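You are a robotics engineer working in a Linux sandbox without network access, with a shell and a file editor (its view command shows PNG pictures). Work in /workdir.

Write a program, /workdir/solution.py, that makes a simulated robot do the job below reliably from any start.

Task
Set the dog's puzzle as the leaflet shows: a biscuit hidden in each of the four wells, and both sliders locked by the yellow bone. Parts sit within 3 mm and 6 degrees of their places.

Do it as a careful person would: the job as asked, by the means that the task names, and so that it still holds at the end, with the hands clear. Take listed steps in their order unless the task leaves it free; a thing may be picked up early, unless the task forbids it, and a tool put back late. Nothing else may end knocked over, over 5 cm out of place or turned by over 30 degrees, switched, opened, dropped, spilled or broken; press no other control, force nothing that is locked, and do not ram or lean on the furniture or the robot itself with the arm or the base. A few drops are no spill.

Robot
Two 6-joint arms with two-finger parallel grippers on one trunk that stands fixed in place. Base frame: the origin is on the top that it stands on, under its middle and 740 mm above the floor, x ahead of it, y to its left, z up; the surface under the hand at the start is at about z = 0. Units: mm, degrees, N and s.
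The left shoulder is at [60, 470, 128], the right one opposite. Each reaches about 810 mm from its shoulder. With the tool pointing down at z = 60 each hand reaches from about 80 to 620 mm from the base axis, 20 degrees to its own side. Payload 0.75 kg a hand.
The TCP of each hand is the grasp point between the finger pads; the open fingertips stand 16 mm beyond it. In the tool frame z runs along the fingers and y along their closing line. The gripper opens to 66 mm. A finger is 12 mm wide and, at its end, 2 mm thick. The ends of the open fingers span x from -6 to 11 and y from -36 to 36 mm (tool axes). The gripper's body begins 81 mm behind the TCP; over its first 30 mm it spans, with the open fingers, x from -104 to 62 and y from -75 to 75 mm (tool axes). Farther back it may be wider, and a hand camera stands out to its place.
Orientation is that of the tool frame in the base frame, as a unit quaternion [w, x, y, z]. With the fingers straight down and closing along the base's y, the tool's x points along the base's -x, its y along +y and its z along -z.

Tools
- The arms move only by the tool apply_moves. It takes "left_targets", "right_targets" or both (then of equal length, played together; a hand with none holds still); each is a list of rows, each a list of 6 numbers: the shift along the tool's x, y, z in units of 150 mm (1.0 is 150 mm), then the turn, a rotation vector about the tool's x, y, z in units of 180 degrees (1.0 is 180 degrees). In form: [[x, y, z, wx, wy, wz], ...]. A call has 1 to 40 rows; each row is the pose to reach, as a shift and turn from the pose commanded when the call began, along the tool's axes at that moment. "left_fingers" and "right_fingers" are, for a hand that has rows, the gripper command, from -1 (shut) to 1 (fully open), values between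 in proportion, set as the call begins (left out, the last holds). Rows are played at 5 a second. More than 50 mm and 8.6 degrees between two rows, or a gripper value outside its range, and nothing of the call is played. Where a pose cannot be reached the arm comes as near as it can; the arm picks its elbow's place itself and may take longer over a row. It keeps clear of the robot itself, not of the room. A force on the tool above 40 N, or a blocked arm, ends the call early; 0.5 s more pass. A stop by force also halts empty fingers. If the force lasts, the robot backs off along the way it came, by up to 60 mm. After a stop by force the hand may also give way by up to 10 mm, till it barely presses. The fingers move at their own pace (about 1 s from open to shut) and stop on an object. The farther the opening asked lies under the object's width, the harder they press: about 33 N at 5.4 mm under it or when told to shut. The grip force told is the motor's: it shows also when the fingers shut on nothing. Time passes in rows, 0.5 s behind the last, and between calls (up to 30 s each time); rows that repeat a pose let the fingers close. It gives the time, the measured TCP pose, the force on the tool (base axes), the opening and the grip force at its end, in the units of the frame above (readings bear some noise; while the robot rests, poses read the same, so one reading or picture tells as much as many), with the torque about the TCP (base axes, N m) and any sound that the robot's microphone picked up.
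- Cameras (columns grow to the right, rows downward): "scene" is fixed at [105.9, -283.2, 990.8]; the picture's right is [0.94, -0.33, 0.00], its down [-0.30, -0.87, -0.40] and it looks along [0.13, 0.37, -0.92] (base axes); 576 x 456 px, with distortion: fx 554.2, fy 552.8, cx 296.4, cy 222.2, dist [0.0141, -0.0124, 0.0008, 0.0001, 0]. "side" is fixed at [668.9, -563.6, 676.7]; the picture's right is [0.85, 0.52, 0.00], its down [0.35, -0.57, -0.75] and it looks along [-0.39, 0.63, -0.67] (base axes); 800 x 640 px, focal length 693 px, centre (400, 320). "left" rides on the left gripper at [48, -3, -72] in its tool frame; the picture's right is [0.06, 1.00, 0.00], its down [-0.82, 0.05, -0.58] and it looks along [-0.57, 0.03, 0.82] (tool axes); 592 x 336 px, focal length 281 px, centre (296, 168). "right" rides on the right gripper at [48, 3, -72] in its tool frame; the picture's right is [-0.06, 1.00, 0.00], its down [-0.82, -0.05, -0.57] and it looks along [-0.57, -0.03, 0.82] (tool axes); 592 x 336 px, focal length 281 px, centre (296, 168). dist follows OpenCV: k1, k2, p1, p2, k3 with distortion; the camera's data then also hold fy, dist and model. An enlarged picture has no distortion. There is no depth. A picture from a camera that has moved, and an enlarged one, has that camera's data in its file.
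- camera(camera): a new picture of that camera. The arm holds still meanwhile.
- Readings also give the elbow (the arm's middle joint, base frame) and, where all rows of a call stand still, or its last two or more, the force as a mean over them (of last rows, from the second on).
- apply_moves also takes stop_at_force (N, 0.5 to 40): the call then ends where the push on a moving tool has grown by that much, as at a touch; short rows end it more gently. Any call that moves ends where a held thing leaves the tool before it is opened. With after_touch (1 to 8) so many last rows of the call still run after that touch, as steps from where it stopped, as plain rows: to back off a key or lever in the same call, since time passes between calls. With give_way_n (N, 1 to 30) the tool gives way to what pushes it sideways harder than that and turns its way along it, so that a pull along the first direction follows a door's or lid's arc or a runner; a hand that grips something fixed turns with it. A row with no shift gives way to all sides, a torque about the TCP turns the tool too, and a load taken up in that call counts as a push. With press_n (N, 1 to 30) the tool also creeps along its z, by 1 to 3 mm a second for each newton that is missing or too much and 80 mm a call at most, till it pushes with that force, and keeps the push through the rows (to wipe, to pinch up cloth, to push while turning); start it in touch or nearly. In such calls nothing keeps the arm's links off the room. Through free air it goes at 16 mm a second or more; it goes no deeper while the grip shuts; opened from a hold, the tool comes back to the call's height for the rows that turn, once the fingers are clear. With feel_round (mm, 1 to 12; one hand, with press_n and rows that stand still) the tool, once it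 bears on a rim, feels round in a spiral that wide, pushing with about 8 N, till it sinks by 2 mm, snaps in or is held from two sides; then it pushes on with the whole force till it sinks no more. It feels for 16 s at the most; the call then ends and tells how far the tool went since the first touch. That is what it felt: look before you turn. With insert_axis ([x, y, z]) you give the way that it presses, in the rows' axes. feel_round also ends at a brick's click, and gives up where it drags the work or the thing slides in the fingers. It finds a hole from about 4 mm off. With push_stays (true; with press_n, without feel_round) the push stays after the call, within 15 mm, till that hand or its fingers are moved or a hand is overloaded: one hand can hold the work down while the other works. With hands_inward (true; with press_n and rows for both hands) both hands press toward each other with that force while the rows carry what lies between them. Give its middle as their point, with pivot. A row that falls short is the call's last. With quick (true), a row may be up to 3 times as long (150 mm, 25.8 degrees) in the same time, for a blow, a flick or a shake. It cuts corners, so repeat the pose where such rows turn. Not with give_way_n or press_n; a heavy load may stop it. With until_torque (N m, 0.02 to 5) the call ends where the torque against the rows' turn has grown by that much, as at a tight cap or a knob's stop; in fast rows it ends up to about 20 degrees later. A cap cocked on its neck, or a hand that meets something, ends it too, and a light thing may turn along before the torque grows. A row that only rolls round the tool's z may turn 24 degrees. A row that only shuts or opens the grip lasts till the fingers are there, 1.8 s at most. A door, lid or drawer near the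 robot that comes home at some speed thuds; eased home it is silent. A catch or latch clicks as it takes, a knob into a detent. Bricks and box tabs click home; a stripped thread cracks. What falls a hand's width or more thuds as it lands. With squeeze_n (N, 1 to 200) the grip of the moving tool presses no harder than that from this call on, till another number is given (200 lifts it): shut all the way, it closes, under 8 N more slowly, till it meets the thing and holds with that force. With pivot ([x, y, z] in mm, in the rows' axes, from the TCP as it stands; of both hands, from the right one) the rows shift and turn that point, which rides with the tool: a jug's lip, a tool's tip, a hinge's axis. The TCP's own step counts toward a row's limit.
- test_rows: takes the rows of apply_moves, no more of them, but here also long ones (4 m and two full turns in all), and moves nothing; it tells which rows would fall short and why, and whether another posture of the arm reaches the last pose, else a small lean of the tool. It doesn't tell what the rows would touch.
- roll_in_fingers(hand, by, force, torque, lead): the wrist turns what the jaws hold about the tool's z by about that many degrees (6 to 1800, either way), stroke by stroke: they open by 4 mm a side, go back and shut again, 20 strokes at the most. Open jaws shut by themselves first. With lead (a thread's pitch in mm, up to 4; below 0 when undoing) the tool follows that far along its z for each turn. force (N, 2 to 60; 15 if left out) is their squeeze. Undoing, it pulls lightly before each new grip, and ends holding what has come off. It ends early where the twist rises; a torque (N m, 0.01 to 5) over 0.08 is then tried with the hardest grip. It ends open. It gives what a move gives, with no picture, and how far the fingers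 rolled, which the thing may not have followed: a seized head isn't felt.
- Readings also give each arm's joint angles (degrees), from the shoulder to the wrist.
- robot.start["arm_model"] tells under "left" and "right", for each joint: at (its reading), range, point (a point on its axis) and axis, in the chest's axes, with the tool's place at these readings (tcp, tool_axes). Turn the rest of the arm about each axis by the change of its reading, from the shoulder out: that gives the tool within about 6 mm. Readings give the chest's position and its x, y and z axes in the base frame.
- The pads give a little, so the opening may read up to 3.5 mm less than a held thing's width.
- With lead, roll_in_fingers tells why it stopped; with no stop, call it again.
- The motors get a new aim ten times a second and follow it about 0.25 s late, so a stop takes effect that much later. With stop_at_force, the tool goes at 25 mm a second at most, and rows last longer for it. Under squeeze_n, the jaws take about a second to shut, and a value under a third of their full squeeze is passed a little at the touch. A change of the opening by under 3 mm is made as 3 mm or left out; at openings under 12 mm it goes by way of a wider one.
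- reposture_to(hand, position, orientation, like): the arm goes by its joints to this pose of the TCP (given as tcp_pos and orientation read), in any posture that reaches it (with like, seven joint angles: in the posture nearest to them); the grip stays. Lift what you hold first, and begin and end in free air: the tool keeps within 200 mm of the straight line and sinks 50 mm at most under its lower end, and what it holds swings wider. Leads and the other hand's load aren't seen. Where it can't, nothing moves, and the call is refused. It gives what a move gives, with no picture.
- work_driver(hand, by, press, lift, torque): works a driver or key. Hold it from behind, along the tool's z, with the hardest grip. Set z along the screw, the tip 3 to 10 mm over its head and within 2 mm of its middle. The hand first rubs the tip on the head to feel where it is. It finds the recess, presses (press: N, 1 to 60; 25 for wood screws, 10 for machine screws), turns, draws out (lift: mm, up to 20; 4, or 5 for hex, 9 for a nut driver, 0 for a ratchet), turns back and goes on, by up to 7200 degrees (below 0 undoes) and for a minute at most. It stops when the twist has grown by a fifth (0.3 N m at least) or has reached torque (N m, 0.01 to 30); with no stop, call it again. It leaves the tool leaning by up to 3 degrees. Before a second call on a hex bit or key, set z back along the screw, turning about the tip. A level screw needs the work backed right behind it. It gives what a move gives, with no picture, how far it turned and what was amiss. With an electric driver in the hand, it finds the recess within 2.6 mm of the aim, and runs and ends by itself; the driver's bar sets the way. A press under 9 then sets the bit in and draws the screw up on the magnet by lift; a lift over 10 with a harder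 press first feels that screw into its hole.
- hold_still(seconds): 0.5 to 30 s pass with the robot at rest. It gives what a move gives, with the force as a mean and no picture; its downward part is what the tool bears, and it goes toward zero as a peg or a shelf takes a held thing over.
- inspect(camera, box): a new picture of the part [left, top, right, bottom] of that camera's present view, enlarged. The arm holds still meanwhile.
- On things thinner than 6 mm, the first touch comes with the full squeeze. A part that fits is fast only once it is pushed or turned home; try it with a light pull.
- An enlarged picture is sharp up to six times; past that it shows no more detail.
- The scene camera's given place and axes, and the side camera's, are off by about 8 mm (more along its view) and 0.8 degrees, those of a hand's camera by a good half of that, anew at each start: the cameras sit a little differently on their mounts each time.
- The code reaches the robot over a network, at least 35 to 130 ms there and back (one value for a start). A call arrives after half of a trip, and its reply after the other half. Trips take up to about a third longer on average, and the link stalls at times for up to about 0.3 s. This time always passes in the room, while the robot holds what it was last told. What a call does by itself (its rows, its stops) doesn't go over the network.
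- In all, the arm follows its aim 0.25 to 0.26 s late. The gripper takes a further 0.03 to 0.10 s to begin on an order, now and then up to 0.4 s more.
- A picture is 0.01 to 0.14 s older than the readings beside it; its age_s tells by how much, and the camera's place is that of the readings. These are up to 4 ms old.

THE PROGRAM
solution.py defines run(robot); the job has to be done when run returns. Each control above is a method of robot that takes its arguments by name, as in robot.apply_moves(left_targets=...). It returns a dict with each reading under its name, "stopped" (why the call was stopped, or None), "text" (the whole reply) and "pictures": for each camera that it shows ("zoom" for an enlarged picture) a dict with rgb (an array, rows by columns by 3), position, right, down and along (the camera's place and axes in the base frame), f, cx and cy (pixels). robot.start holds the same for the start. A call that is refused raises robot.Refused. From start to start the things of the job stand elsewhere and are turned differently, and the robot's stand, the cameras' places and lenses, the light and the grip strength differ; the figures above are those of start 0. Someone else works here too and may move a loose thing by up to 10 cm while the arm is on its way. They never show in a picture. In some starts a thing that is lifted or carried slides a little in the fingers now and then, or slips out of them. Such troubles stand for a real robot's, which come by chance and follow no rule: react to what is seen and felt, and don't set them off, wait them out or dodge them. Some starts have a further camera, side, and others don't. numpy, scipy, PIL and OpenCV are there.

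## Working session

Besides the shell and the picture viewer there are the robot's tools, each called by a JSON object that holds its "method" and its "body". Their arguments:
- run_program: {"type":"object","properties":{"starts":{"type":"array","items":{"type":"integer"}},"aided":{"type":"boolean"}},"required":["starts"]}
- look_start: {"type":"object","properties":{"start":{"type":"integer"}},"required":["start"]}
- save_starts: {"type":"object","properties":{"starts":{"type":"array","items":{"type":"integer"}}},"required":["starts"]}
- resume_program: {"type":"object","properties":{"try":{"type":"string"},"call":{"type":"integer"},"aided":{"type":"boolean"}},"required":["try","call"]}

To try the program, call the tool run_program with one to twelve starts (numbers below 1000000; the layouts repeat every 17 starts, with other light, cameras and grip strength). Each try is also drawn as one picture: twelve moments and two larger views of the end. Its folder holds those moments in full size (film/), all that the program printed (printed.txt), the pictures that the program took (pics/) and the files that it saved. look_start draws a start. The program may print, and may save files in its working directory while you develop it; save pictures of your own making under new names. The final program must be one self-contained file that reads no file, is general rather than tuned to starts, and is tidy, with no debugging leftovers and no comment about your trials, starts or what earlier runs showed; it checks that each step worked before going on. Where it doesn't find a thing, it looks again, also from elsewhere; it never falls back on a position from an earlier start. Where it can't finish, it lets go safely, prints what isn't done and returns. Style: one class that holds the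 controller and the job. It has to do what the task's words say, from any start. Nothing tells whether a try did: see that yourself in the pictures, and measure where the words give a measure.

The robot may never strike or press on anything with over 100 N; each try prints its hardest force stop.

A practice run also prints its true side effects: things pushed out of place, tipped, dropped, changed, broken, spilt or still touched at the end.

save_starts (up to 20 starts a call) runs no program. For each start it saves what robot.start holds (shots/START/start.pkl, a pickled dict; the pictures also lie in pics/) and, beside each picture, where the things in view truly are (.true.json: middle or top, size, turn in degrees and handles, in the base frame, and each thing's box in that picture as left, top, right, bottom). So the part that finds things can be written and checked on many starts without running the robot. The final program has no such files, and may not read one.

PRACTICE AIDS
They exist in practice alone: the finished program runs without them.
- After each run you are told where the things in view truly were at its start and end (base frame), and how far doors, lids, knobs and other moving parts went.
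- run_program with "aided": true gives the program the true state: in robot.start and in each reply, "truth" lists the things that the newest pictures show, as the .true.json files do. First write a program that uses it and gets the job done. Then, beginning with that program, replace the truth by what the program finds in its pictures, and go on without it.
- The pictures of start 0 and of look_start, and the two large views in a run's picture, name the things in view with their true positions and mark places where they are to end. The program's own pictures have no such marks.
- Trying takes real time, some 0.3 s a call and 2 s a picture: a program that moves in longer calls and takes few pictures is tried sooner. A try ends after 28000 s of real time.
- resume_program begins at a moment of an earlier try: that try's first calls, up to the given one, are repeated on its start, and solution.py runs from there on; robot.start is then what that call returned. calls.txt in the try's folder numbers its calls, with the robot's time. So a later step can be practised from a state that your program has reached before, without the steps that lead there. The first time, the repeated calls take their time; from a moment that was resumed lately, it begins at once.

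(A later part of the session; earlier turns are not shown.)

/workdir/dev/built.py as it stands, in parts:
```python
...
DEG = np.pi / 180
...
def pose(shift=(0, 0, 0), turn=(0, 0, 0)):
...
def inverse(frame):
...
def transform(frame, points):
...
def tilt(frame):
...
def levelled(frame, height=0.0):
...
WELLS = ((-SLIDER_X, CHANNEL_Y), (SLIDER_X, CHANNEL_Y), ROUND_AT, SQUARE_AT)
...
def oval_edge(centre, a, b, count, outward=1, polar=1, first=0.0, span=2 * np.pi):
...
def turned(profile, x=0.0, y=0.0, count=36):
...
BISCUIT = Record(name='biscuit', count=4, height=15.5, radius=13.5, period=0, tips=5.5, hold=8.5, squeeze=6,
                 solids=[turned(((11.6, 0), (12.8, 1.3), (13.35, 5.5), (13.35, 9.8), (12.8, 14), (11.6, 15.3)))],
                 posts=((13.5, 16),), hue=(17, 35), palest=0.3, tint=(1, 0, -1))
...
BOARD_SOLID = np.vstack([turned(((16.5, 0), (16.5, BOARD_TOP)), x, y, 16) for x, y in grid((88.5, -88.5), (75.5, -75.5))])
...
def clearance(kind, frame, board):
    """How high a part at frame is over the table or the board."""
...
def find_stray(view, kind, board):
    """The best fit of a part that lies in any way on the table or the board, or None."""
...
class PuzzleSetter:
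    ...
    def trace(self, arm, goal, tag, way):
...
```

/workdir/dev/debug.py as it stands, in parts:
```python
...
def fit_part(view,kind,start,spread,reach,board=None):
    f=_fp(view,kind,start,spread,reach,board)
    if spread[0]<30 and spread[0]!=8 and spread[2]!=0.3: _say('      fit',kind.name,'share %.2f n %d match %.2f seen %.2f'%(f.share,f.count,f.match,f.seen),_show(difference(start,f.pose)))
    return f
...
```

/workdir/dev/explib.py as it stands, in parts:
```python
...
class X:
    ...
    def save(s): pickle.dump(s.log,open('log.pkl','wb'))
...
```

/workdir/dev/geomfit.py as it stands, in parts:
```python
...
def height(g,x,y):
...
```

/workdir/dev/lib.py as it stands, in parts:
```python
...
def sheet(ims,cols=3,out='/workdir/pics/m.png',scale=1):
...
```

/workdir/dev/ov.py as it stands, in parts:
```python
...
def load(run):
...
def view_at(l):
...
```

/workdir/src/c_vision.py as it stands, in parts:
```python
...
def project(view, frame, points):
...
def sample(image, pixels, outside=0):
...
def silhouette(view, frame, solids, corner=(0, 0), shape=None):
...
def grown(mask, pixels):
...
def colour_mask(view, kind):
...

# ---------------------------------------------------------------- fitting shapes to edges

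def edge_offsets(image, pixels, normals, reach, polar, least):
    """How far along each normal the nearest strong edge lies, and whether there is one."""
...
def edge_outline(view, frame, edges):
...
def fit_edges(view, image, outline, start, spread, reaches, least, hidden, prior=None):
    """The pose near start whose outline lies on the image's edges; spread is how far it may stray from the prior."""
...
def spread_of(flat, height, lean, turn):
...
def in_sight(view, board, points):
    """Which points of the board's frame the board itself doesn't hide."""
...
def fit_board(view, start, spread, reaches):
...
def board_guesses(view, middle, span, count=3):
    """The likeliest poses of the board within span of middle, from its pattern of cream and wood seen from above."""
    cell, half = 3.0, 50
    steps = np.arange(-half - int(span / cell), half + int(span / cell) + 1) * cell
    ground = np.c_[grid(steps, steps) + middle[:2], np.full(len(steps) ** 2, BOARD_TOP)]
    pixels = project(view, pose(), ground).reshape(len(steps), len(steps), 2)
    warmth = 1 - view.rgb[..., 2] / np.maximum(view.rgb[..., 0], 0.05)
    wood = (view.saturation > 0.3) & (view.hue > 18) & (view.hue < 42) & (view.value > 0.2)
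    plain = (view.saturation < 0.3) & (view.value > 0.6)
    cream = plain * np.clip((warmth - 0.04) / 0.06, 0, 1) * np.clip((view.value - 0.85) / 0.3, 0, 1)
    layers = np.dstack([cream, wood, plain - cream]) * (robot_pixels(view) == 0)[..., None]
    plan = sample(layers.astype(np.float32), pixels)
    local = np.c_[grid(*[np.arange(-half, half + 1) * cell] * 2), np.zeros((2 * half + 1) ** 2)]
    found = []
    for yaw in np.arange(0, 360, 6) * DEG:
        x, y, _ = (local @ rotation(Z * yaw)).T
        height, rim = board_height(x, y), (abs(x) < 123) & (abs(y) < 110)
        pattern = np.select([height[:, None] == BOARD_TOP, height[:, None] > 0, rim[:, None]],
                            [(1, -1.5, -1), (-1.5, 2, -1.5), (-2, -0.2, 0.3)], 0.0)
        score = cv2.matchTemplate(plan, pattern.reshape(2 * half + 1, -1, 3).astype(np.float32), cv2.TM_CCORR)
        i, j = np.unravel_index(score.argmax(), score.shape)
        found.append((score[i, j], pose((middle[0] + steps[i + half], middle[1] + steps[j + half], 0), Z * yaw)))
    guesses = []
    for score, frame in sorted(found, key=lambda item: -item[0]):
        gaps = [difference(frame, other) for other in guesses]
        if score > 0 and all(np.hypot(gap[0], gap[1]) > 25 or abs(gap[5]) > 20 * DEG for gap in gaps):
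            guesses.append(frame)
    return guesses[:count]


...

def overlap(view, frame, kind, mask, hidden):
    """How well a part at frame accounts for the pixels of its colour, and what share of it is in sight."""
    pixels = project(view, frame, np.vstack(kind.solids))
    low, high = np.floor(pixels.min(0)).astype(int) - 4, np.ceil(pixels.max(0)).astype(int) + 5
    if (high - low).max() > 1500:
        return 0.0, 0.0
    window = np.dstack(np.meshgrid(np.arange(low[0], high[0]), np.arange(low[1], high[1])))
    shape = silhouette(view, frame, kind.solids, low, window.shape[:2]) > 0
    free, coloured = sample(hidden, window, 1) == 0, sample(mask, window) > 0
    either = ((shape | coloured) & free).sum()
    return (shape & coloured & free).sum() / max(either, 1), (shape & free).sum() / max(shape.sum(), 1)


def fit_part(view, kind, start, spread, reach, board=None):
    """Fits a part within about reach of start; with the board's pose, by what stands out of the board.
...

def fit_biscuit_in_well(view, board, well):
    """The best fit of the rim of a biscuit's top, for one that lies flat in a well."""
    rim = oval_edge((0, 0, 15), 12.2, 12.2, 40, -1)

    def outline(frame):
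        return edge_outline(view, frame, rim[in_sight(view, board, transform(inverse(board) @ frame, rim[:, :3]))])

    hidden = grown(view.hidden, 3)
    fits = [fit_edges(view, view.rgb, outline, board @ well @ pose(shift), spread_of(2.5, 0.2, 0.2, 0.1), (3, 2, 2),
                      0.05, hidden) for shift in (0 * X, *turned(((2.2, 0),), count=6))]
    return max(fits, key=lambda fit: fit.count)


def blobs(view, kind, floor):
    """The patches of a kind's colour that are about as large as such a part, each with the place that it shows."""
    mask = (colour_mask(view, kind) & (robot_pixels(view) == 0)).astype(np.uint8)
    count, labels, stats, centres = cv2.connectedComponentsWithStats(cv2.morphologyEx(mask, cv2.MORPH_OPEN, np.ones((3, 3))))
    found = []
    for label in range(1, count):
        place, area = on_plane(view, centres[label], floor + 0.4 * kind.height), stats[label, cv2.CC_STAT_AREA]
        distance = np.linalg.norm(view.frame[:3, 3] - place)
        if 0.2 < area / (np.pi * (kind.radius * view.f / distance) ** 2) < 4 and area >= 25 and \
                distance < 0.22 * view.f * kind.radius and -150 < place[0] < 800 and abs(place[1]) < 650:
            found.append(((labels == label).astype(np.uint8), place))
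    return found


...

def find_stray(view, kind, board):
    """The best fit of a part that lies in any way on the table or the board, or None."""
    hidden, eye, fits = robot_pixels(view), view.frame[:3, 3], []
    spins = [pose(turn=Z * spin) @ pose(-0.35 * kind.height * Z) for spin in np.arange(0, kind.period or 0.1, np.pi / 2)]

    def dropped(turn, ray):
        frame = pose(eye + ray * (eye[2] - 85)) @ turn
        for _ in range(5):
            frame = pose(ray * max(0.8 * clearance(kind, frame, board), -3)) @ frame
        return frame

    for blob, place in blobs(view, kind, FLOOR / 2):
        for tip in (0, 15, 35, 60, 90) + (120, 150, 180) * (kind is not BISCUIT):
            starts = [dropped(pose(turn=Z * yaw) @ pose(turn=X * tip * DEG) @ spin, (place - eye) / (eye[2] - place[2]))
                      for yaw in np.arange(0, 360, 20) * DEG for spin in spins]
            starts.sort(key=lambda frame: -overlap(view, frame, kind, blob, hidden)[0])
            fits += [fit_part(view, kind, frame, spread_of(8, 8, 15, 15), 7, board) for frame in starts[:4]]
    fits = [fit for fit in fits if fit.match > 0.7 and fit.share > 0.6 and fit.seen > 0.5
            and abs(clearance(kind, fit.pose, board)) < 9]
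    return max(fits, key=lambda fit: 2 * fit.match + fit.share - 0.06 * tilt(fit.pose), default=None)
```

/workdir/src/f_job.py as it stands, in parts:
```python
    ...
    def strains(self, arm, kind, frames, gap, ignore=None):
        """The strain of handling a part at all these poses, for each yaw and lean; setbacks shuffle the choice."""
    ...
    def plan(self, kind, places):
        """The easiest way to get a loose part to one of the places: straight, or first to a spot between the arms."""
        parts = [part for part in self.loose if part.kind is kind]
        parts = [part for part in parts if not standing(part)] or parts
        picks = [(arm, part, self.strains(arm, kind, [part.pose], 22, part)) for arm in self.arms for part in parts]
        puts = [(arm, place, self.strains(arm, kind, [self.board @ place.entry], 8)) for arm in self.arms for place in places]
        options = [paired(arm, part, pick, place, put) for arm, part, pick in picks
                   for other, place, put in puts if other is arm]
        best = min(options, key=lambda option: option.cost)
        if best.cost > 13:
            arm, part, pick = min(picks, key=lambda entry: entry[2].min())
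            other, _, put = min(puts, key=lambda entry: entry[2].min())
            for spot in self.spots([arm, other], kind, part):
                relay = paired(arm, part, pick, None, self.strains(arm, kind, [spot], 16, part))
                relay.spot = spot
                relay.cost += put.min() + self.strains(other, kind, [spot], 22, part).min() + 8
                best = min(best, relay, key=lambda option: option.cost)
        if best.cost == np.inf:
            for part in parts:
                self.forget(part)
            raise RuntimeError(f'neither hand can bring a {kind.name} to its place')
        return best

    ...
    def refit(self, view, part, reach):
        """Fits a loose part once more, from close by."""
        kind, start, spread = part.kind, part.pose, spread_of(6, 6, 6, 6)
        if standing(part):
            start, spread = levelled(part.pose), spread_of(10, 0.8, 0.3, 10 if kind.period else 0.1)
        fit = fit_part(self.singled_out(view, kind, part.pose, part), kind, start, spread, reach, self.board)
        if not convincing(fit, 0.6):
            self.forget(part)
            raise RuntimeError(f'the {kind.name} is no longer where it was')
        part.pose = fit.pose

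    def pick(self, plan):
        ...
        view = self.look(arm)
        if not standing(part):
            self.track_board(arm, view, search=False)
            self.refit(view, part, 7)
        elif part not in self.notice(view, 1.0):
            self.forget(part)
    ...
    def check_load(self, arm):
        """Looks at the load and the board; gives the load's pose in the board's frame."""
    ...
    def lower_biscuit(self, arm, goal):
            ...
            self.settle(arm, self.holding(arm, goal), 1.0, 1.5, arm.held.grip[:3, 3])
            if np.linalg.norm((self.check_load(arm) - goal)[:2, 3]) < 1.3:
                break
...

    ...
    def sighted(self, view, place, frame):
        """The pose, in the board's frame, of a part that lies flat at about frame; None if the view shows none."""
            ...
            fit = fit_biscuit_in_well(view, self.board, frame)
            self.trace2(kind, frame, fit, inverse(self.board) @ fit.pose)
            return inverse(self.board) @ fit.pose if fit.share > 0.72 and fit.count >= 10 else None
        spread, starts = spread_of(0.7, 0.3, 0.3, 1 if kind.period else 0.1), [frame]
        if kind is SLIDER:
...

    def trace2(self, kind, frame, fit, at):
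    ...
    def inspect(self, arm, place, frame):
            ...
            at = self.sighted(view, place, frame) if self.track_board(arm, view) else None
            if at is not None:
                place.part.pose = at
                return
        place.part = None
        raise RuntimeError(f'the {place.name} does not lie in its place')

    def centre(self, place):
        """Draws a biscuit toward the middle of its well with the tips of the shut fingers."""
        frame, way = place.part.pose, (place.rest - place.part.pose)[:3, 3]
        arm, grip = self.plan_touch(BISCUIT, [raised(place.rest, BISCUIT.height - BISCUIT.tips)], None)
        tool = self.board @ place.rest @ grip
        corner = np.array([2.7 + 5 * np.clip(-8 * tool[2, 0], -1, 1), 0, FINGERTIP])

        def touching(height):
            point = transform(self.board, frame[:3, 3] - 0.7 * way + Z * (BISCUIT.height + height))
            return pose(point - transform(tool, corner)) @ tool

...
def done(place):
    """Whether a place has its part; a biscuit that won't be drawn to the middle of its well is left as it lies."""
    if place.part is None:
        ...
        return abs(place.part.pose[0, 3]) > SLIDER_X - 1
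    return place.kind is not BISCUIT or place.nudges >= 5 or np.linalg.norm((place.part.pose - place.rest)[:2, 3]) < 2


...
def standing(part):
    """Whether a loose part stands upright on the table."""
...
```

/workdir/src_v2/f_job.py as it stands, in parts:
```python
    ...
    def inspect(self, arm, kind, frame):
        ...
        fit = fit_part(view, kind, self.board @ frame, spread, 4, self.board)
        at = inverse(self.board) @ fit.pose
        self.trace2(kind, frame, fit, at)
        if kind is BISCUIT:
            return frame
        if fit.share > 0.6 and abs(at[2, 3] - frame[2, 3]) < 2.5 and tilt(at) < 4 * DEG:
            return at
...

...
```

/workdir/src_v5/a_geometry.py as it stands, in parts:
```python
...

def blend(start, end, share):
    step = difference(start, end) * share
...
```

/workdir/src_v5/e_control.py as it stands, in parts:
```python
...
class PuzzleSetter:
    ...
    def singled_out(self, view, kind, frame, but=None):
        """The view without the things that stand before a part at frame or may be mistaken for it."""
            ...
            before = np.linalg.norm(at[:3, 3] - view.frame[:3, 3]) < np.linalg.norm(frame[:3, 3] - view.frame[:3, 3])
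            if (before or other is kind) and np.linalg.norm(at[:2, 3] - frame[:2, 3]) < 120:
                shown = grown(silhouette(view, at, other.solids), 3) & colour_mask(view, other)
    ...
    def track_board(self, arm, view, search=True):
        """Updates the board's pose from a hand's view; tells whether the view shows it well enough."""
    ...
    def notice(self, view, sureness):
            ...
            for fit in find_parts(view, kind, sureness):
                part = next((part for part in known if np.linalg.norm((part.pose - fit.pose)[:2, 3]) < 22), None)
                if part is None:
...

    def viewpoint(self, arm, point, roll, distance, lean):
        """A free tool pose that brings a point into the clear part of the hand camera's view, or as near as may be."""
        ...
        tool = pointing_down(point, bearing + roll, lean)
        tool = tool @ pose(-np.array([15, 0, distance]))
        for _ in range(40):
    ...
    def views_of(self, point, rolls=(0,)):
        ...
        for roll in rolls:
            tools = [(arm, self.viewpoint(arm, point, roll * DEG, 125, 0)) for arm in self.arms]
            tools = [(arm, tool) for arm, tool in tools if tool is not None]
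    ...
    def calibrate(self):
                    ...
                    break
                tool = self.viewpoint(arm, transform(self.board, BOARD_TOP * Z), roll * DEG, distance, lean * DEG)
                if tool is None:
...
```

View /workdir/pics/m.png

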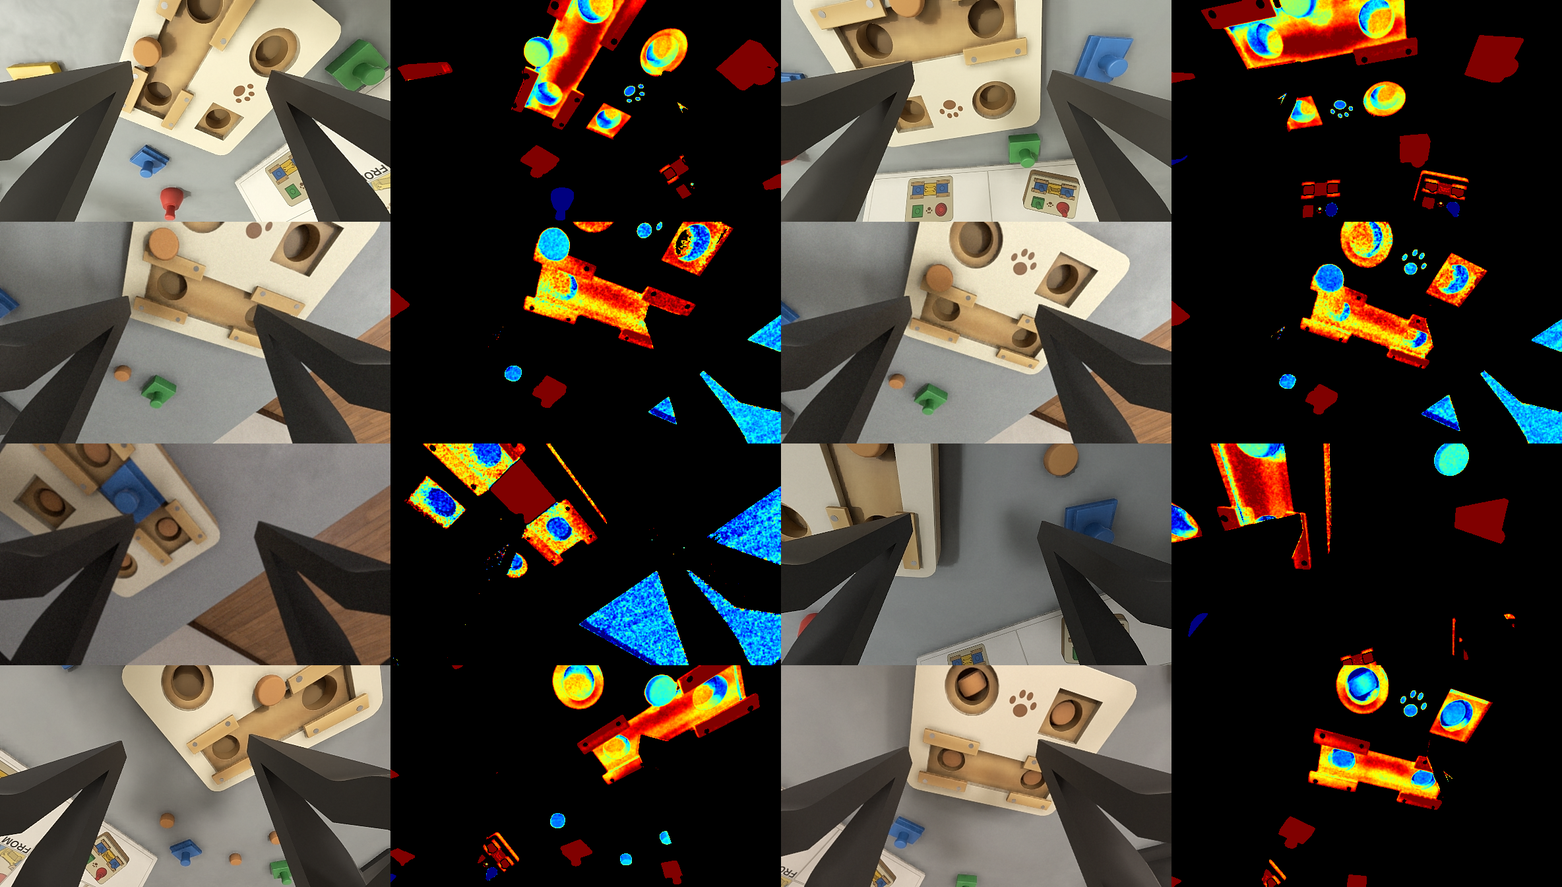

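```bash
cd /workdir && python3 - <<'E'
p='/workdir/src/c_vision.py'; s=open(p).read()
s=s.replace('''def overlap(view, frame, kind, mask, hidden):''','''def without_wood(view, board):
    """The view with the board's wood and its deep shadows turned white, which leaves the more orange biscuits."""
    brown = colour_mask(view, BISCUIT) & (grown(silhouette(view, board, [BOARD_SOLID]), 8) > 0)
    yellow, lit = cv2.blur(view.hue - 20 * view.saturation, (3, 3)), view.value > 0.5
    usual = np.clip(np.median(yellow[brown & lit]), 21.5, 25) if (brown & lit).any() else 23
    wood = brown & ((yellow > usual - 3.5) | ~lit)
    return Record(**{**vars(view), 'rgb': np.where(wood[..., None], np.float32(1), view.rgb),
                     'saturation': view.saturation * ~wood, 'value': np.where(wood, np.float32(1), view.value)})


def overlap(view, frame, kind, mask, hidden):''')
old=s[s.index("def fit_biscuit_in_well"):s.index("def blobs(")]
new='''def fit_biscuit_in_well(view, board, well):
    """The best fit of the top of a biscuit that lies flat in a well; match is the share of it that has its colour."""
    rim = oval_edge((0, 0, 15), 12.2, 12.2, 40, -1)

    def shown(frame, rows):
        return rows[in_sight(view, board, transform(inverse(board) @ frame, rows[:, :3]))]

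    def outline(frame):
        return edge_outline(view, frame, shown(frame, rim))

    hidden = grown(view.hidden, 3)
    fit = max((fit_edges(view, view.rgb, outline, board @ well @ pose(shift), spread_of(2.5, 0.2, 0.2, 0.1), (3, 2, 2),
                         0.05, hidden) for shift in (0 * X, *turned(((2.2, 0),), count=6))), key=lambda fit: fit.count)
    fit.match = 0.0
    top = project(view, fit.pose, shown(fit.pose, turned(((10, 15), (7, 15), (4, 15)), count=12)))
    if fit.count and len(top):
        free, orange = sample(hidden, top, 1) == 0, colour_mask(without_wood(view, board), BISCUIT)
        fit.match = (sample(orange.astype(np.uint8), top) * free).sum() / max(free.sum(), 1)
    return fit


'''
s=s.replace(old,new); open(p,'w').write(s)
E
cd dev && cat > t_well.py <<'E'
from ov import *
from multiprocessing import Pool
def one(run):
    rows=[]
    run=run.split('/')[-1]; L,m=load(run)
    lines=open(f'/workdir/runs/{run}/trace.txt').read().splitlines()
    cs=[int(l.split()[0]) for l in lines if 'INSPECT bis' in l]
    first=[c for c in sorted(L) if c<28]
    for c in first+cs:
        l=L[c]; v,im=view_at(l)
        b=fit_board(v,levelled(l['board']),spread_of(30,15,4,8) if c<28 else spread_of(8,1,.3,4),(22,20,14,9,6,4,2,2))
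        if b.share<.85: continue
        b=b.pose
        for w in WELLS:
            full=any(np.hypot(*(p[:2,3]-w))<6 for n,p in l['placed'])
            f=fit_biscuit_in_well(v,b,pose((*w,9))); at=inverse(b)@f.pose
            if f.count<8: continue
            rows.append([full,f.share,f.count,np.hypot(*(at[:2,3]-w)),f.match,int(run.split('start')[1]),c])
    return rows
if __name__=='__main__':
  rows=np.array(sum(Pool(2).map(one,[r for n in ('015','016','020','023') for r in sorted(glob.glob(f'/workdir/runs/{n}_*'))]),[])); np.save('well.npy',rows)
  for k,n in ((1,'full'),(0,'empty')):
    r=rows[rows[:,0]==k]; print(n,len(r)); print(np.percentile(r[:,1:5],[0,2,10,50,90,98,100],axis=0))
    g=r[(r[:,1]>.72)&(r[:,2]>=10)]; print('pass edge',len(g)); print(g[g[:,4]<.6] if k else g)
E
python3 t_well.py
```

```text
full 409
[[  0.54   8.00   0.04   0.00]
 [  0.72   9.00   0.14   0.29]
 [  0.83  16.00   0.42   0.92]
 [  0.95  34.00   1.24   1.00]
 [  1.00  40.00   2.90   1.00]
 [  1.00  40.00   4.14   1.00]
 [  1.00  40.00   4.95   1.00]]
pass edge 390
[[   1.00    0.92   11.00    1.19    0.00   21.00  119.00]
 [   1.00    0.95   18.00    3.16    0.53   26.00  141.00]
 [   1.00    0.93   13.00    0.75    0.20   38.00  142.00]
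 [   1.00    1.00   40.00    0.90    0.36   38.00  179.00]
 [   1.00    0.92   23.00    1.37    0.28   55.00  244.00]
 [   1.00    0.93   37.00    3.65    0.25   55.00  244.00]
 [   1.00    0.97   39.00    3.10    0.28   55.00  264.00]
 [   1.00    0.93   37.00    0.11    0.44   55.00  282.00]]
empty 298
[[  0.20   8.00   0.29   0.00]
 [  0.20   8.00   1.04   0.00]
 [  0.23   8.00   1.97   0.00]
 [  0.35  11.00   4.11   0.00]
 [  0.56  16.00   5.86   0.08]
 [  0.73  20.00   6.58   0.14]
 [  1.00  25.00   7.28   0.25]]
pass edge 7
[[   0.00    0.73   16.00    5.44    0.00   22.00   23.00]
 [   0.00    0.81   21.00    5.49    0.06   36.00   16.00]
 [   0.00    1.00   11.00    4.98    0.00   43.00  139.00]
 [   0.00    1.00   12.00    4.96    0.00   50.00  132.00]
 [   0.00    1.00   11.00    4.79    0.00   43.00  120.00]
 [   0.00    0.77   20.00    4.63    0.00   54.00   27.00]
 [   0.00    0.91   10.00    6.46    0.00   60.00  119.00]]
```

```bash
cd /workdir && python3 - <<'E'
p='/workdir/src/f_job.py'; s=open(p).read()
s=s.replace('''            self.trace2(kind, frame, fit, inverse(self.board) @ fit.pose)
            return inverse(self.board) @ fit.pose if fit.share > 0.72 and fit.count >= 10 else None
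''','''            at = inverse(self.board) @ fit.pose
            self.trace2(kind, frame, fit, at)
            inside = fit.match > 0.2 or np.linalg.norm((at - frame)[:2, 3]) < 4.3
            return at if inside and fit.share > 0.72 and fit.count >= 10 else None
''')
open(p,'w').write(s)
E
cd dev && cat > t_str3.py <<'E'
from ov import *
from multiprocessing import Pool
TRUE={0:None}
def one(a):
    s,c=a
    run=f'019_start{s}'; L,m=load(run); l=L[c]; v,im=view_at(l); b=l['board']
    for n,p in l['loose']:
        if n=='biscuit': v.hidden|=grown(silhouette(v,p,BISCUIT.solids),1)
    for n,p in l['placed']:
        if n=='biscuit': v.hidden|=grown(silhouette(v,b@p,BISCUIT.solids),1)
    t=time.time(); f=find_stray(without_wood(v,b),BISCUIT,b)
    if f is None: return s,c,None
    at=inverse(b)@f.pose
    return s,c,at[:3,3],'tilt %.0f share %.2f match %.2f hug %.2f seen %.2f clear %.1f t %.1f'%(tilt(at)/DEG,f.share,f.match,f.hug,f.seen,clearance(BISCUIT,f.pose,b),time.time()-t)
if __name__=='__main__':
    jobs=[]
    for s in (0,1,3,4,5):
        L,m=load(f'019_start{s}')
        jobs+=[(s,c) for c in [int(l.split()[0]) for l in open(f'/workdir/runs/019_start{s}/trace.txt') if 'NOTE stray bis' in l][:16] if c in L]
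    for r in Pool(2).map(one,jobs):
        if r[2] is not None: print(*r)
    print(len(jobs))
E
python3 t_str3.py; for s in 0 1 3 4; do python3 - <<E
import glob,json
fs=sorted(glob.glob('/workdir/runs/019_start$s/pics/*.true.json')); print(len(fs))
E
done
```

```text
1 59 [-73.49   0.70  38.68] tilt 8 share 1.00 match 0.97 hug 1.00 seen 1.00 clear -2.9 t 0.8
1 65 [-72.50  -1.25  38.52] tilt 16 share 1.00 match 0.96 hug 1.00 seen 1.00 clear -2.9 t 0.9
1 68 [-73.59   0.12  34.91] tilt 6 share 0.98 match 0.97 hug 1.00 seen 0.91 clear -6.6 t 0.6
3 74 [ 23.98 -48.53  23.71] tilt 7 share 0.94 match 0.93 hug 1.00 seen 1.00 clear -6.7 t 0.3
3 77 [ 23.87 -47.39  24.65] tilt 8 share 0.94 match 0.93 hug 0.98 seen 1.00 clear -5.8 t 1.3
3 83 [ 25.33 -48.28  31.26] tilt 9 share 1.00 match 0.88 hug 1.00 seen 1.00 clear 0.6 t 0.5
3 106 [-466.52 -360.14   12.17] tilt 90 share 0.80 match 0.73 hug 0.92 seen 0.87 clear -0.1 t 0.8
3 109 [-447.66 -438.47    0.28] tilt 11 share 0.89 match 0.76 hug 1.00 seen 0.71 clear -1.8 t 0.5
4 64 [13.98 -3.86 38.94] tilt 31 share 0.96 match 0.95 hug 0.98 seen 0.67 clear -3.6 t 0.3
4 67 [12.03 -4.91 30.42] tilt 10 share 0.97 match 0.94 hug 0.99 seen 1.00 clear -8.4 t 1.3
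4 160 [12.79 -3.27 37.05] tilt 17 share 0.98 match 0.95 hug 0.98 seen 0.57 clear -3.1 t 0.3
4 163 [12.52 -5.26 29.99] tilt 10 share 0.93 match 0.93 hug 1.00 seen 1.00 clear -8.8 t 1.4
4 203 [13.07 -3.06 38.26] tilt 19 share 0.95 match 0.95 hug 0.95 seen 0.51 clear -2.2 t 0.3
4 206 [11.99 -5.11 29.63] tilt 8 share 1.00 match 0.93 hug 0.99 seen 1.00 clear -8.9 t 1.1
4 209 [13.68 -5.89 31.37] tilt 14 share 0.98 match 0.86 hug 0.93 seen 1.00 clear -8.2 t 0.5
4 218 [ 1.95 -1.11 40.06] tilt 71 share 0.93 match 0.80 hug 0.91 seen 1.00 clear -7.6 t 0.6
4 221 [ 9.38 -5.18 30.68] tilt 3 share 1.00 match 0.96 hug 1.00 seen 1.00 clear -7.0 t 0.6
5 307 [-46.26  43.81  21.71] tilt 85 share 0.98 match 0.84 hug 0.91 seen 0.96 clear 1.0 t 0.5
5 310 [-56.83  52.48  15.78] tilt 74 share 1.00 match 0.91 hug 0.98 seen 1.00 clear -4.1 t 1.1
5 313 [-56.67  54.05  19.57] tilt 93 share 0.97 match 0.90 hug 0.95 seen 1.00 clear -2.2 t 0.6
5 317 [-49.30  46.22  24.67] tilt 60 share 0.79 match 0.79 hug 0.90 seen 1.00 clear -5.9 t 0.3
5 320 [-49.05  50.14  28.76] tilt 35 share 0.88 match 0.70 hug 0.73 seen 1.00 clear 5.6 t 1.8
5 323 [-46.54  45.49  28.04] tilt 81 share 0.87 match 0.82 hug 0.96 seen 1.00 clear 7.6 t 0.5
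69
0
0
0
0
```

```bash
cd /workdir/dev && cat > t_str2.py <<'E'
from ov import *
ims=[]
for s,c in ((0,62),(0,74),(0,89),(1,59),(1,65),(3,74),(4,67),(4,218)):
    run=f'019_start{s}'; L,m=load(run); v,im=view_at(L[c]); w=without_wood(v,L[c]['board'])
    h=np.clip(w.rgb*130,0,255).astype(np.uint8); h[colour_mask(w,BISCUIT)]//=np.array([1,2,4],np.uint8)
    ims+=[im,h]
sheet(ims,4,scale=0.66)
E
python3 t_str2.py
```

```text
(no output)
```

View /workdir/pics/m.png

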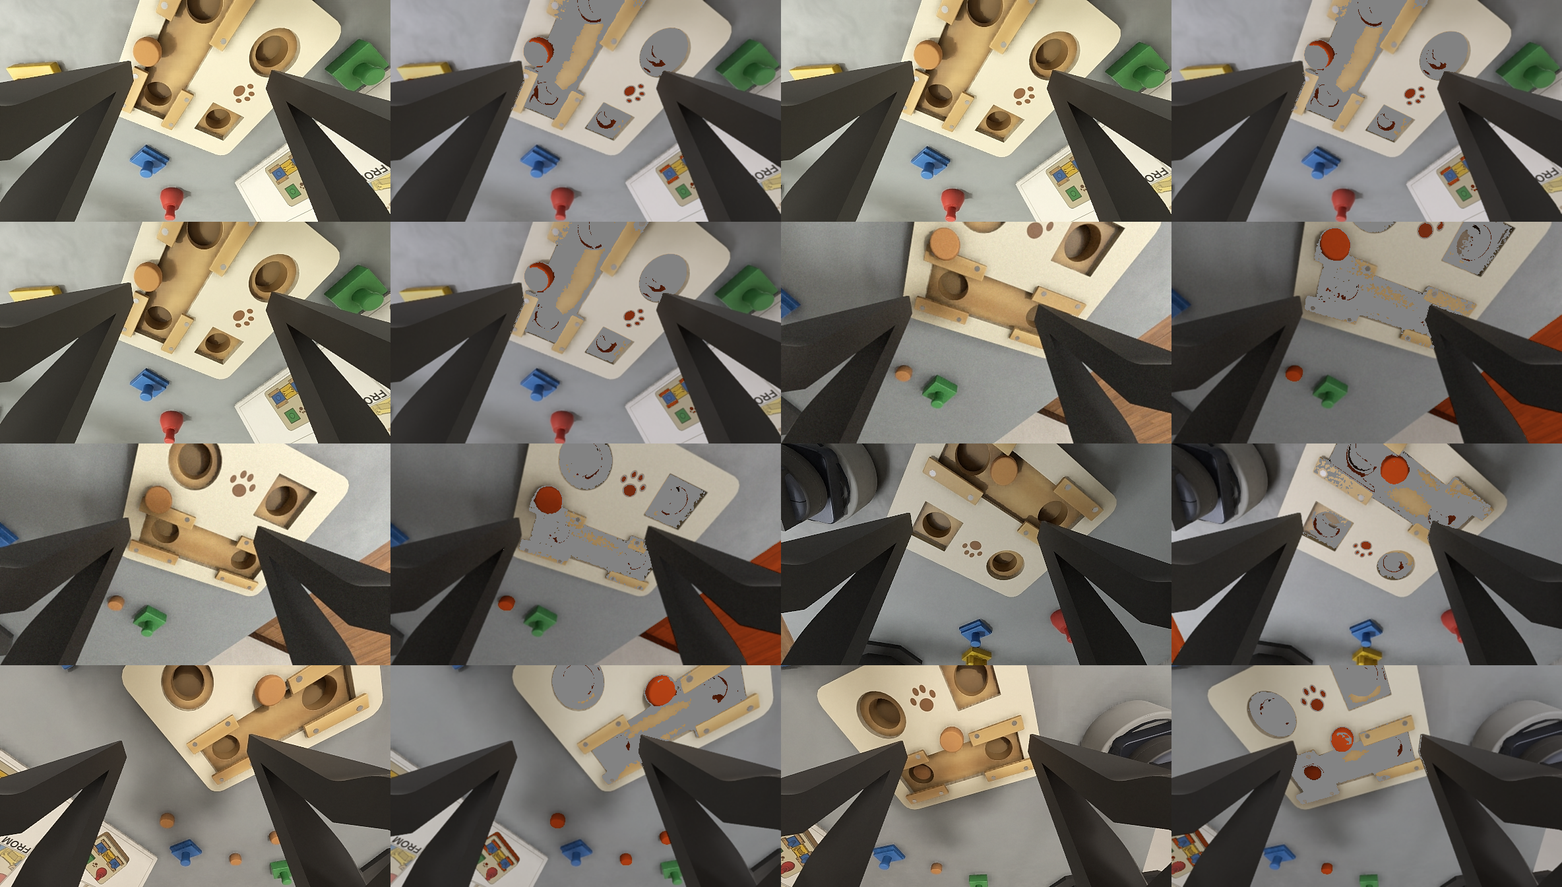

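```bash
cd /workdir && python3 - <<'E'
p='/workdir/src/c_vision.py'; s=open(p).read()
s=s.replace('''    brown = colour_mask(view, BISCUIT) & (grown(silhouette(view, board, [BOARD_SOLID]), 8) > 0)
    yellow, lit = cv2.blur(view.hue - 20 * view.saturation, (3, 3)), view.value > 0.5
    usual = np.clip(np.median(yellow[brown & lit]), 21.5, 25) if (brown & lit).any() else 23
''','''    brown = wood_mask(view) & (grown(silhouette(view, board, [BOARD_SOLID]), 8) > 0)
    yellow, lit = cv2.blur(view.hue - 20 * view.saturation, (3, 3)), view.value > 0.5
    usual = np.clip(np.median(yellow[brown & lit]), 21.5, 26) if (brown & lit).any() else 23
''')
s=s.replace('''    wood = (view.saturation > 0.3) & (view.hue > 18) & (view.hue < 42) & (view.value > 0.2)
    plain =''','''    plain =''')
s=s.replace("np.dstack([cream, wood, plain - cream])","np.dstack([cream, wood_mask(view), plain - cream])")
s=s.replace('''

# ---------------------------------------------------------------- fitting shapes to edges''','''

def wood_mask(view):
    return (view.hue > 17) & (view.hue < 42) & (view.saturation > 0.3) & (view.value > 0.2)


# ---------------------------------------------------------------- fitting shapes to edges''')
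s=s.replace('''def find_stray(view, kind, board):
    """The best fit of a part that lies in any way on the table or the board, or None."""
    hidden''','''def stray_spread(kind):
    """How far a part may be from a guess; a biscuit's outline tells little of its height."""
    return spread_of(7, 1, 4, 0.1) if kind is BISCUIT else spread_of(7, 7, 12, 12)


def find_stray(view, kind, board):
    """The best fit of a part that lies in any way on the table or the board, or None."""
    view = without_wood(view, board) if kind is BISCUIT else view
    hidden''')
s=s.replace("fit_part(view, kind, frame, spread_of(8, 8, 15, 15), 7, board)","fit_part(view, kind, frame, stray_spread(kind), 7, board)")
open(p,'w').write(s)

p='/workdir/src/f_job.py'; s=open(p).read()
s=s.replace("kind, start, spread = part.kind, part.pose, spread_of(6, 6, 6, 6)","kind, start, spread = part.kind, part.pose, 0.7 * stray_spread(part.kind)")
s=s.replace('''        parts = [part for part in self.loose if part.kind is kind]
        parts = [part for part in parts if not standing(part)] or parts
        picks = [(arm, part, self.strains(arm, kind, [part.pose], 22, part)) for arm in self.arms for part in parts]
        puts = [(arm, place, self.strains(arm, kind, [self.board @ place.entry], 8)) for arm in self.arms for place in places]
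''','''        stray = next((part for part in self.loose if part.kind is kind and not standing(part)), None)
        parts = [stray] if stray else [part for part in self.loose if part.kind is kind]
        picks = [(arm, part, self.strains(arm, kind, [part.pose], 22, part)) for arm in self.arms for part in parts]
        puts = [(arm, place, self.strains(arm, kind, [self.board @ place.entry], 8, stray))
                for arm in self.arms for place in places]
''')
s=s.replace('''        if not standing(part):
            self.track_board(arm, view, search=False)
            self.refit(view, part, 7)''','''        if not standing(part):
            self.track_board(arm, view, search=False)
            self.refit(view, part, 7)''')
s=s.replace('''        fit = fit_part(self.singled_out(view, kind, part.pose, part), kind, start, spread, reach, self.board)
''','''        elif kind is BISCUIT:
            view = without_wood(view, self.board)
        fit = fit_part(self.singled_out(view, kind, part.pose, part), kind, start, spread, reach, self.board)
''')
s=s.replace('''            if at is not None:
                place.part.pose = at
                return
        place.part = None
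        raise RuntimeError(f'the {place.name} does not lie in its place')
''','''            if at is not None:
                place.part.pose = at
                self.recheck_biscuits(view)
                return
        place.part = None
        raise RuntimeError(f'the {place.name} does not lie in its place')

    def recheck_biscuits(self, view):
        """Notes any uncovered biscuit that has slid toward the wall of its well."""
        covers = [part.pose for part in self.placed if part.kind is not BISCUIT]
        for place in self.places:
            if place.kind is BISCUIT and place.part and all(apart(place.rest, cover) > 48 for cover in covers):
                at = self.sighted(view, place, place.rest)
                if at is not None and apart(at, place.rest) > 2.4:
                    place.part.pose = at
''')
s=s.replace("np.linalg.norm((at - frame)[:2, 3]) < 4.3","apart(at, frame) < 4.3")
s=s.replace("np.linalg.norm((self.check_load(arm) - goal)[:2, 3]) < 1.3","apart(self.check_load(arm), goal) < 1.3")
s=s.replace('''    """Whether a place has its part; a biscuit that won't be drawn to the middle of its well is left as it lies."""''','''    """Whether a place has its part; the oftener a biscuit was nudged, the farther off the middle it may lie."""''')
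s=s.replace("return place.kind is not BISCUIT or place.nudges >= 5 or np.linalg.norm((place.part.pose - place.rest)[:2, 3]) < 2","return place.kind is not BISCUIT or apart(place.part.pose, place.rest) < 1.5 + 0.1 * place.nudges ** 2")
open(p,'w').write(s)

p='/workdir/src/e_control.py'; s=open(p).read()
s=s.replace("np.linalg.norm((part.pose - fit.pose)[:2, 3]) < 22","apart(part.pose, fit.pose) < 22")
s=s.replace("np.linalg.norm(at[:2, 3] - frame[:2, 3]) < 120","apart(at, frame) < 120")
s=s.replace('''    def viewpoint(self, arm, point, roll, distance, lean):''','''    def viewpoint(self, arm, point, roll, distance=125, lean=0.0, ahead=8.0):''')
s=s.replace("tool = tool @ pose(-np.array([15, 0, distance]))","tool = tool @ pose((ahead, 0, -distance))")
s=s.replace("self.viewpoint(arm, point, roll * DEG, 125, 0)","self.viewpoint(arm, point, roll * DEG)")
s=s.replace("roll * DEG, distance, lean * DEG)","roll * DEG, distance, lean * DEG, -15)")
open(p,'w').write(s)
p='/workdir/src/a_geometry.py'; s=open(p).read()
s=s.replace('''def blend(start''','''def apart(one, other):
    """The level distance between two poses."""
    return np.linalg.norm(one[:2, 3] - other[:2, 3])


def blend(start''')
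open(p,'w').write(s)
E
sed -i 's/f=find_stray(without_wood(v,b),BISCUIT,b)/f=find_stray(v,BISCUIT,b)/' dev/t_str3.py; cd dev; python3 t_str3.py; python3 t_well.py | tail -22
```

```text
0 62 [  6.64 -67.97  36.39] tilt 10 share 0.91 match 0.88 hug 0.87 seen 1.00 clear -2.4 t 1.6
0 65 [  9.66 -57.38  40.62] tilt 90 share 0.70 match 0.87 hug 0.89 seen 0.71 clear -8.6 t 2.8
0 74 [  6.34 -67.97  36.69] tilt 8 share 0.91 match 0.88 hug 0.90 seen 1.00 clear -1.7 t 1.6
0 89 [  6.27 -67.91  36.71] tilt 7 share 0.84 match 0.88 hug 0.88 seen 1.00 clear -1.4 t 1.2
0 101 [  6.22 -67.95  36.73] tilt 7 share 0.93 match 0.89 hug 0.87 seen 1.00 clear -1.4 t 1.5
0 114 [  7.93 -61.83  47.11] tilt 56 share 0.98 match 0.86 hug 0.82 seen 0.79 clear 1.0 t 1.0
0 117 [  5.12 -66.90  39.13] tilt 18 share 0.82 match 0.83 hug 0.88 seen 1.00 clear -1.1 t 1.2
0 120 [  6.21 -69.22  37.10] tilt 16 share 0.86 match 0.83 hug 0.92 seen 1.00 clear -2.1 t 1.5
0 129 [  6.39 -67.53  36.48] tilt 6 share 0.89 match 0.88 hug 0.85 seen 1.00 clear -1.6 t 1.8
0 132 [  8.59 -57.52  43.85] tilt 90 share 0.67 match 0.86 hug 0.85 seen 0.67 clear -5.4 t 2.8
1 59 [-73.40  -0.20  40.96] tilt 16 share 1.00 match 0.96 hug 1.00 seen 1.00 clear 0.0 t 0.8
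1 65 [-73.50  -0.42  41.75] tilt 19 share 0.98 match 0.95 hug 1.00 seen 1.00 clear -0.2 t 0.8
1 68 [-74.52   0.13  40.59] tilt 16 share 0.98 match 0.96 hug 1.00 seen 0.89 clear -0.6 t 0.5
1 71 [-71.59  -7.36  48.06] tilt 84 share 0.84 match 0.94 hug 0.98 seen 0.55 clear -5.5 t 0.5
3 74 [ 23.06 -55.38  39.52] tilt 57 share 0.79 match 0.89 hug 0.85 seen 1.00 clear -0.8 t 0.8
3 77 [ 24.42 -47.10  29.18] tilt 5 share 0.94 match 0.86 hug 0.88 seen 1.00 clear -0.8 t 1.8
3 83 [ 25.36 -48.09  32.21] tilt 11 share 1.00 match 0.97 hug 1.00 seen 1.00 clear 1.2 t 0.5
3 106 [-469.70 -351.02    3.20] tilt 14 share 0.81 match 0.70 hug 1.00 seen 0.97 clear 0.6 t 0.8
3 109 [-447.02 -438.55    1.05] tilt 37 share 0.79 match 0.83 hug 1.00 seen 0.71 clear -5.3 t 0.5
4 64 [12.21 -3.63 38.93] tilt 17 share 0.94 match 0.95 hug 0.96 seen 0.70 clear -1.2 t 0.3
4 67 [10.41 -2.86 36.07] tilt 4 share 0.95 match 0.94 hug 1.00 seen 1.00 clear -1.7 t 1.3
4 160 [12.24 -2.88 38.89] tilt 17 share 0.89 match 0.95 hug 1.00 seen 0.56 clear -1.2 t 0.3
4 163 [10.95 -3.38 36.04] tilt 7 share 0.95 match 0.94 hug 1.00 seen 1.00 clear -2.2 t 1.3
4 203 [11.36 -1.79 36.57] tilt 5 share 0.90 match 0.93 hug 0.95 seen 0.51 clear -1.3 t 0.3
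4 206 [10.26 -3.03 36.10] tilt 3 share 0.99 match 0.94 hug 1.00 seen 1.00 clear -1.5 t 1.3
4 209 [10.66 -3.86 39.79] tilt 15 share 0.87 match 0.89 hug 0.97 seen 1.00 clear -0.0 t 0.5
4 218 [ 9.34 -3.35 39.29] tilt 19 share 0.98 match 0.88 hug 1.00 seen 1.00 clear -1.1 t 0.5
4 221 [10.21 -3.89 35.67] tilt 6 share 1.00 match 0.94 hug 1.00 seen 1.00 clear -2.5 t 0.5
5 307 [-49.54  41.15  29.55] tilt 87 share 0.79 match 0.82 hug 0.75 seen 0.94 clear 8.6 t 0.5
5 310 [-56.84  52.54  16.83] tilt 73 share 1.00 match 0.87 hug 0.95 seen 1.00 clear -3.1 t 1.0
5 313 [-56.44  53.93  17.93] tilt 93 share 0.98 match 0.90 hug 0.95 seen 1.00 clear -3.9 t 0.5
5 320 [-52.70  46.86  20.49] tilt 37 share 0.81 match 0.73 hug 0.61 seen 1.00 clear -4.5 t 2.0
5 323 [-44.22  42.20  33.93] tilt 54 share 0.81 match 0.80 hug 0.88 seen 1.00 clear 2.3 t 0.5
69
 [  1.00  40.00   4.14   1.00]
 [  1.00  40.00   4.95   1.00]]
pass edge 390
[[   1.00    0.92   11.00    1.19    0.00   21.00  119.00]
 [   1.00    0.95   18.00    3.16    0.53   26.00  141.00]
 [   1.00    0.97   39.00    3.10    0.42   55.00  264.00]]
empty 298
[[  0.20   8.00   0.29   0.00]
 [  0.20   8.00   1.04   0.00]
 [  0.23   8.00   1.97   0.00]
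 [  0.35  11.00   4.11   0.00]
 [  0.56  16.00   5.86   0.14]
 [  0.73  20.00   6.58   0.44]
 [  1.00  25.00   7.28   0.75]]
pass edge 7
[[   0.00    0.73   16.00    5.44    0.00   22.00   23.00]
 [   0.00    0.81   21.00    5.49    0.12   36.00   16.00]
 [   0.00    1.00   11.00    4.98    0.00   43.00  139.00]
 [   0.00    1.00   12.00    4.96    0.00   50.00  132.00]
 [   0.00    1.00   11.00    4.79    0.00   43.00  120.00]
 [   0.00    0.77   20.00    4.63    0.00   54.00   27.00]
 [   0.00    0.91   10.00    6.46    0.00   60.00  119.00]]
```

```bash
cd /workdir && python3 - <<'E'
p='/workdir/src/c_vision.py'; s=open(p).read()
s=s.replace("for tip in (0, 15, 35, 60, 90) + (120, 150, 180) * (kind is not BISCUIT):","for tip in (0, 15, 90) if kind is BISCUIT else (0, 15, 35, 60, 90, 120, 150, 180):")
s=s.replace("fit.share > 0.6 and fit.seen > 0.5\n","fit.share > 0.6 and fit.seen > 0.75\n")
s=s.replace("0.06 * tilt(fit.pose)","0.1 * tilt(fit.pose)")
s=s.replace("spread_of(7, 1, 4, 0.1)","spread_of(7, 1, 2.5, 0.1)")
open(p,'w').write(s)
E
cd dev; python3 t_str3.py; cd ..; sed -i "s/^DROP=.*/DROP=('biscuit',)/" dev/exp_drop.py; python3 - <<'E'
p='/workdir/dev/debug.py'; s=open(p).read()
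s=s.replace("spread[0]!=8 and","spread[0]!=7 and")
open(p,'w').write(s)
E
python3 build.py dev/debug.py dev/exp_drop.py
```

```text
0 62 [  6.80 -67.18  39.03] tilt 17 share 0.86 match 0.87 hug 0.87 seen 1.00 clear -1.1 t 0.9
0 74 [  6.06 -67.78  36.31] tilt 2 share 0.80 match 0.87 hug 0.88 seen 1.00 clear -1.1 t 0.9
0 89 [  6.07 -67.72  36.45] tilt 2 share 0.83 match 0.87 hug 0.87 seen 1.00 clear -0.8 t 0.7
0 101 [  3.90 -65.95  37.89] tilt 17 share 0.81 match 0.88 hug 0.90 seen 1.00 clear -2.2 t 0.9
0 114 [  8.24 -66.52  39.39] tilt 15 share 0.92 match 0.85 hug 0.80 seen 0.81 clear -0.4 t 0.6
0 117 [  5.32 -67.49  38.59] tilt 16 share 0.82 match 0.83 hug 0.89 seen 1.00 clear -1.1 t 0.7
0 120 [  4.90 -68.00  36.19] tilt 2 share 0.76 match 0.82 hug 0.92 seen 1.00 clear -1.2 t 0.9
0 129 [  6.75 -66.78  39.01] tilt 17 share 0.85 match 0.88 hug 0.86 seen 1.00 clear -1.2 t 1.0
1 59 [-73.39  -0.13  40.96] tilt 16 share 1.00 match 0.96 hug 1.00 seen 1.00 clear 0.0 t 0.5
1 65 [-72.42  -0.46  40.66] tilt 16 share 0.97 match 0.95 hug 1.00 seen 1.00 clear -0.2 t 0.5
1 68 [-74.28   0.32  40.34] tilt 14 share 0.98 match 0.97 hug 1.00 seen 0.89 clear -0.8 t 0.3
3 74 [ 26.89 -51.14  41.31] tilt 2 share 0.66 match 0.85 hug 0.77 seen 1.00 clear -1.0 t 0.5
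3 77 [ 24.32 -47.44  29.19] tilt 3 share 0.94 match 0.86 hug 0.88 seen 1.00 clear -0.3 t 1.1
3 83 [ 25.19 -47.66  30.27] tilt 2 share 1.00 match 0.96 hug 1.00 seen 1.00 clear 0.9 t 0.3
3 106 [-470.41 -350.78    3.44] tilt 15 share 0.81 match 0.72 hug 1.00 seen 0.96 clear 0.8 t 0.5
4 64 [14.85 -9.76 49.43] tilt 86 share 0.80 match 0.91 hug 0.85 seen 0.84 clear 0.6 t 0.2
4 67 [10.59 -2.96 38.97] tilt 15 share 0.92 match 0.94 hug 1.00 seen 1.00 clear -0.8 t 0.8
4 163 [10.66 -3.15 35.99] tilt 3 share 0.93 match 0.94 hug 1.00 seen 1.00 clear -1.5 t 0.8
4 206 [10.22 -2.89 36.01] tilt 2 share 0.97 match 0.94 hug 1.00 seen 1.00 clear -1.3 t 0.8
4 209 [10.70 -3.82 39.82] tilt 15 share 0.87 match 0.89 hug 0.97 seen 1.00 clear 0.0 t 0.3
4 218 [ 8.46 -2.95 38.78] tilt 17 share 0.85 match 0.89 hug 1.00 seen 1.00 clear -1.4 t 0.3
4 221 [10.34 -3.73 35.30] tilt 3 share 1.00 match 0.93 hug 1.00 seen 1.00 clear -2.3 t 0.4
5 310 [-57.45  53.28  18.29] tilt 92 share 0.98 match 0.87 hug 0.97 seen 1.00 clear -3.3 t 0.6
5 313 [-56.56  53.91  18.43] tilt 93 share 0.97 match 0.90 hug 0.95 seen 1.00 clear -3.3 t 0.3
5 320 [-47.44  51.98  40.00] tilt 88 share 0.79 match 0.73 hug 0.65 seen 1.00 clear 2.3 t 1.3
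5 323 [-53.97  50.96  19.05] tilt 15 share 0.78 match 0.80 hug 0.82 seen 1.00 clear 7.2 t 0.3
69
1892 lines
```

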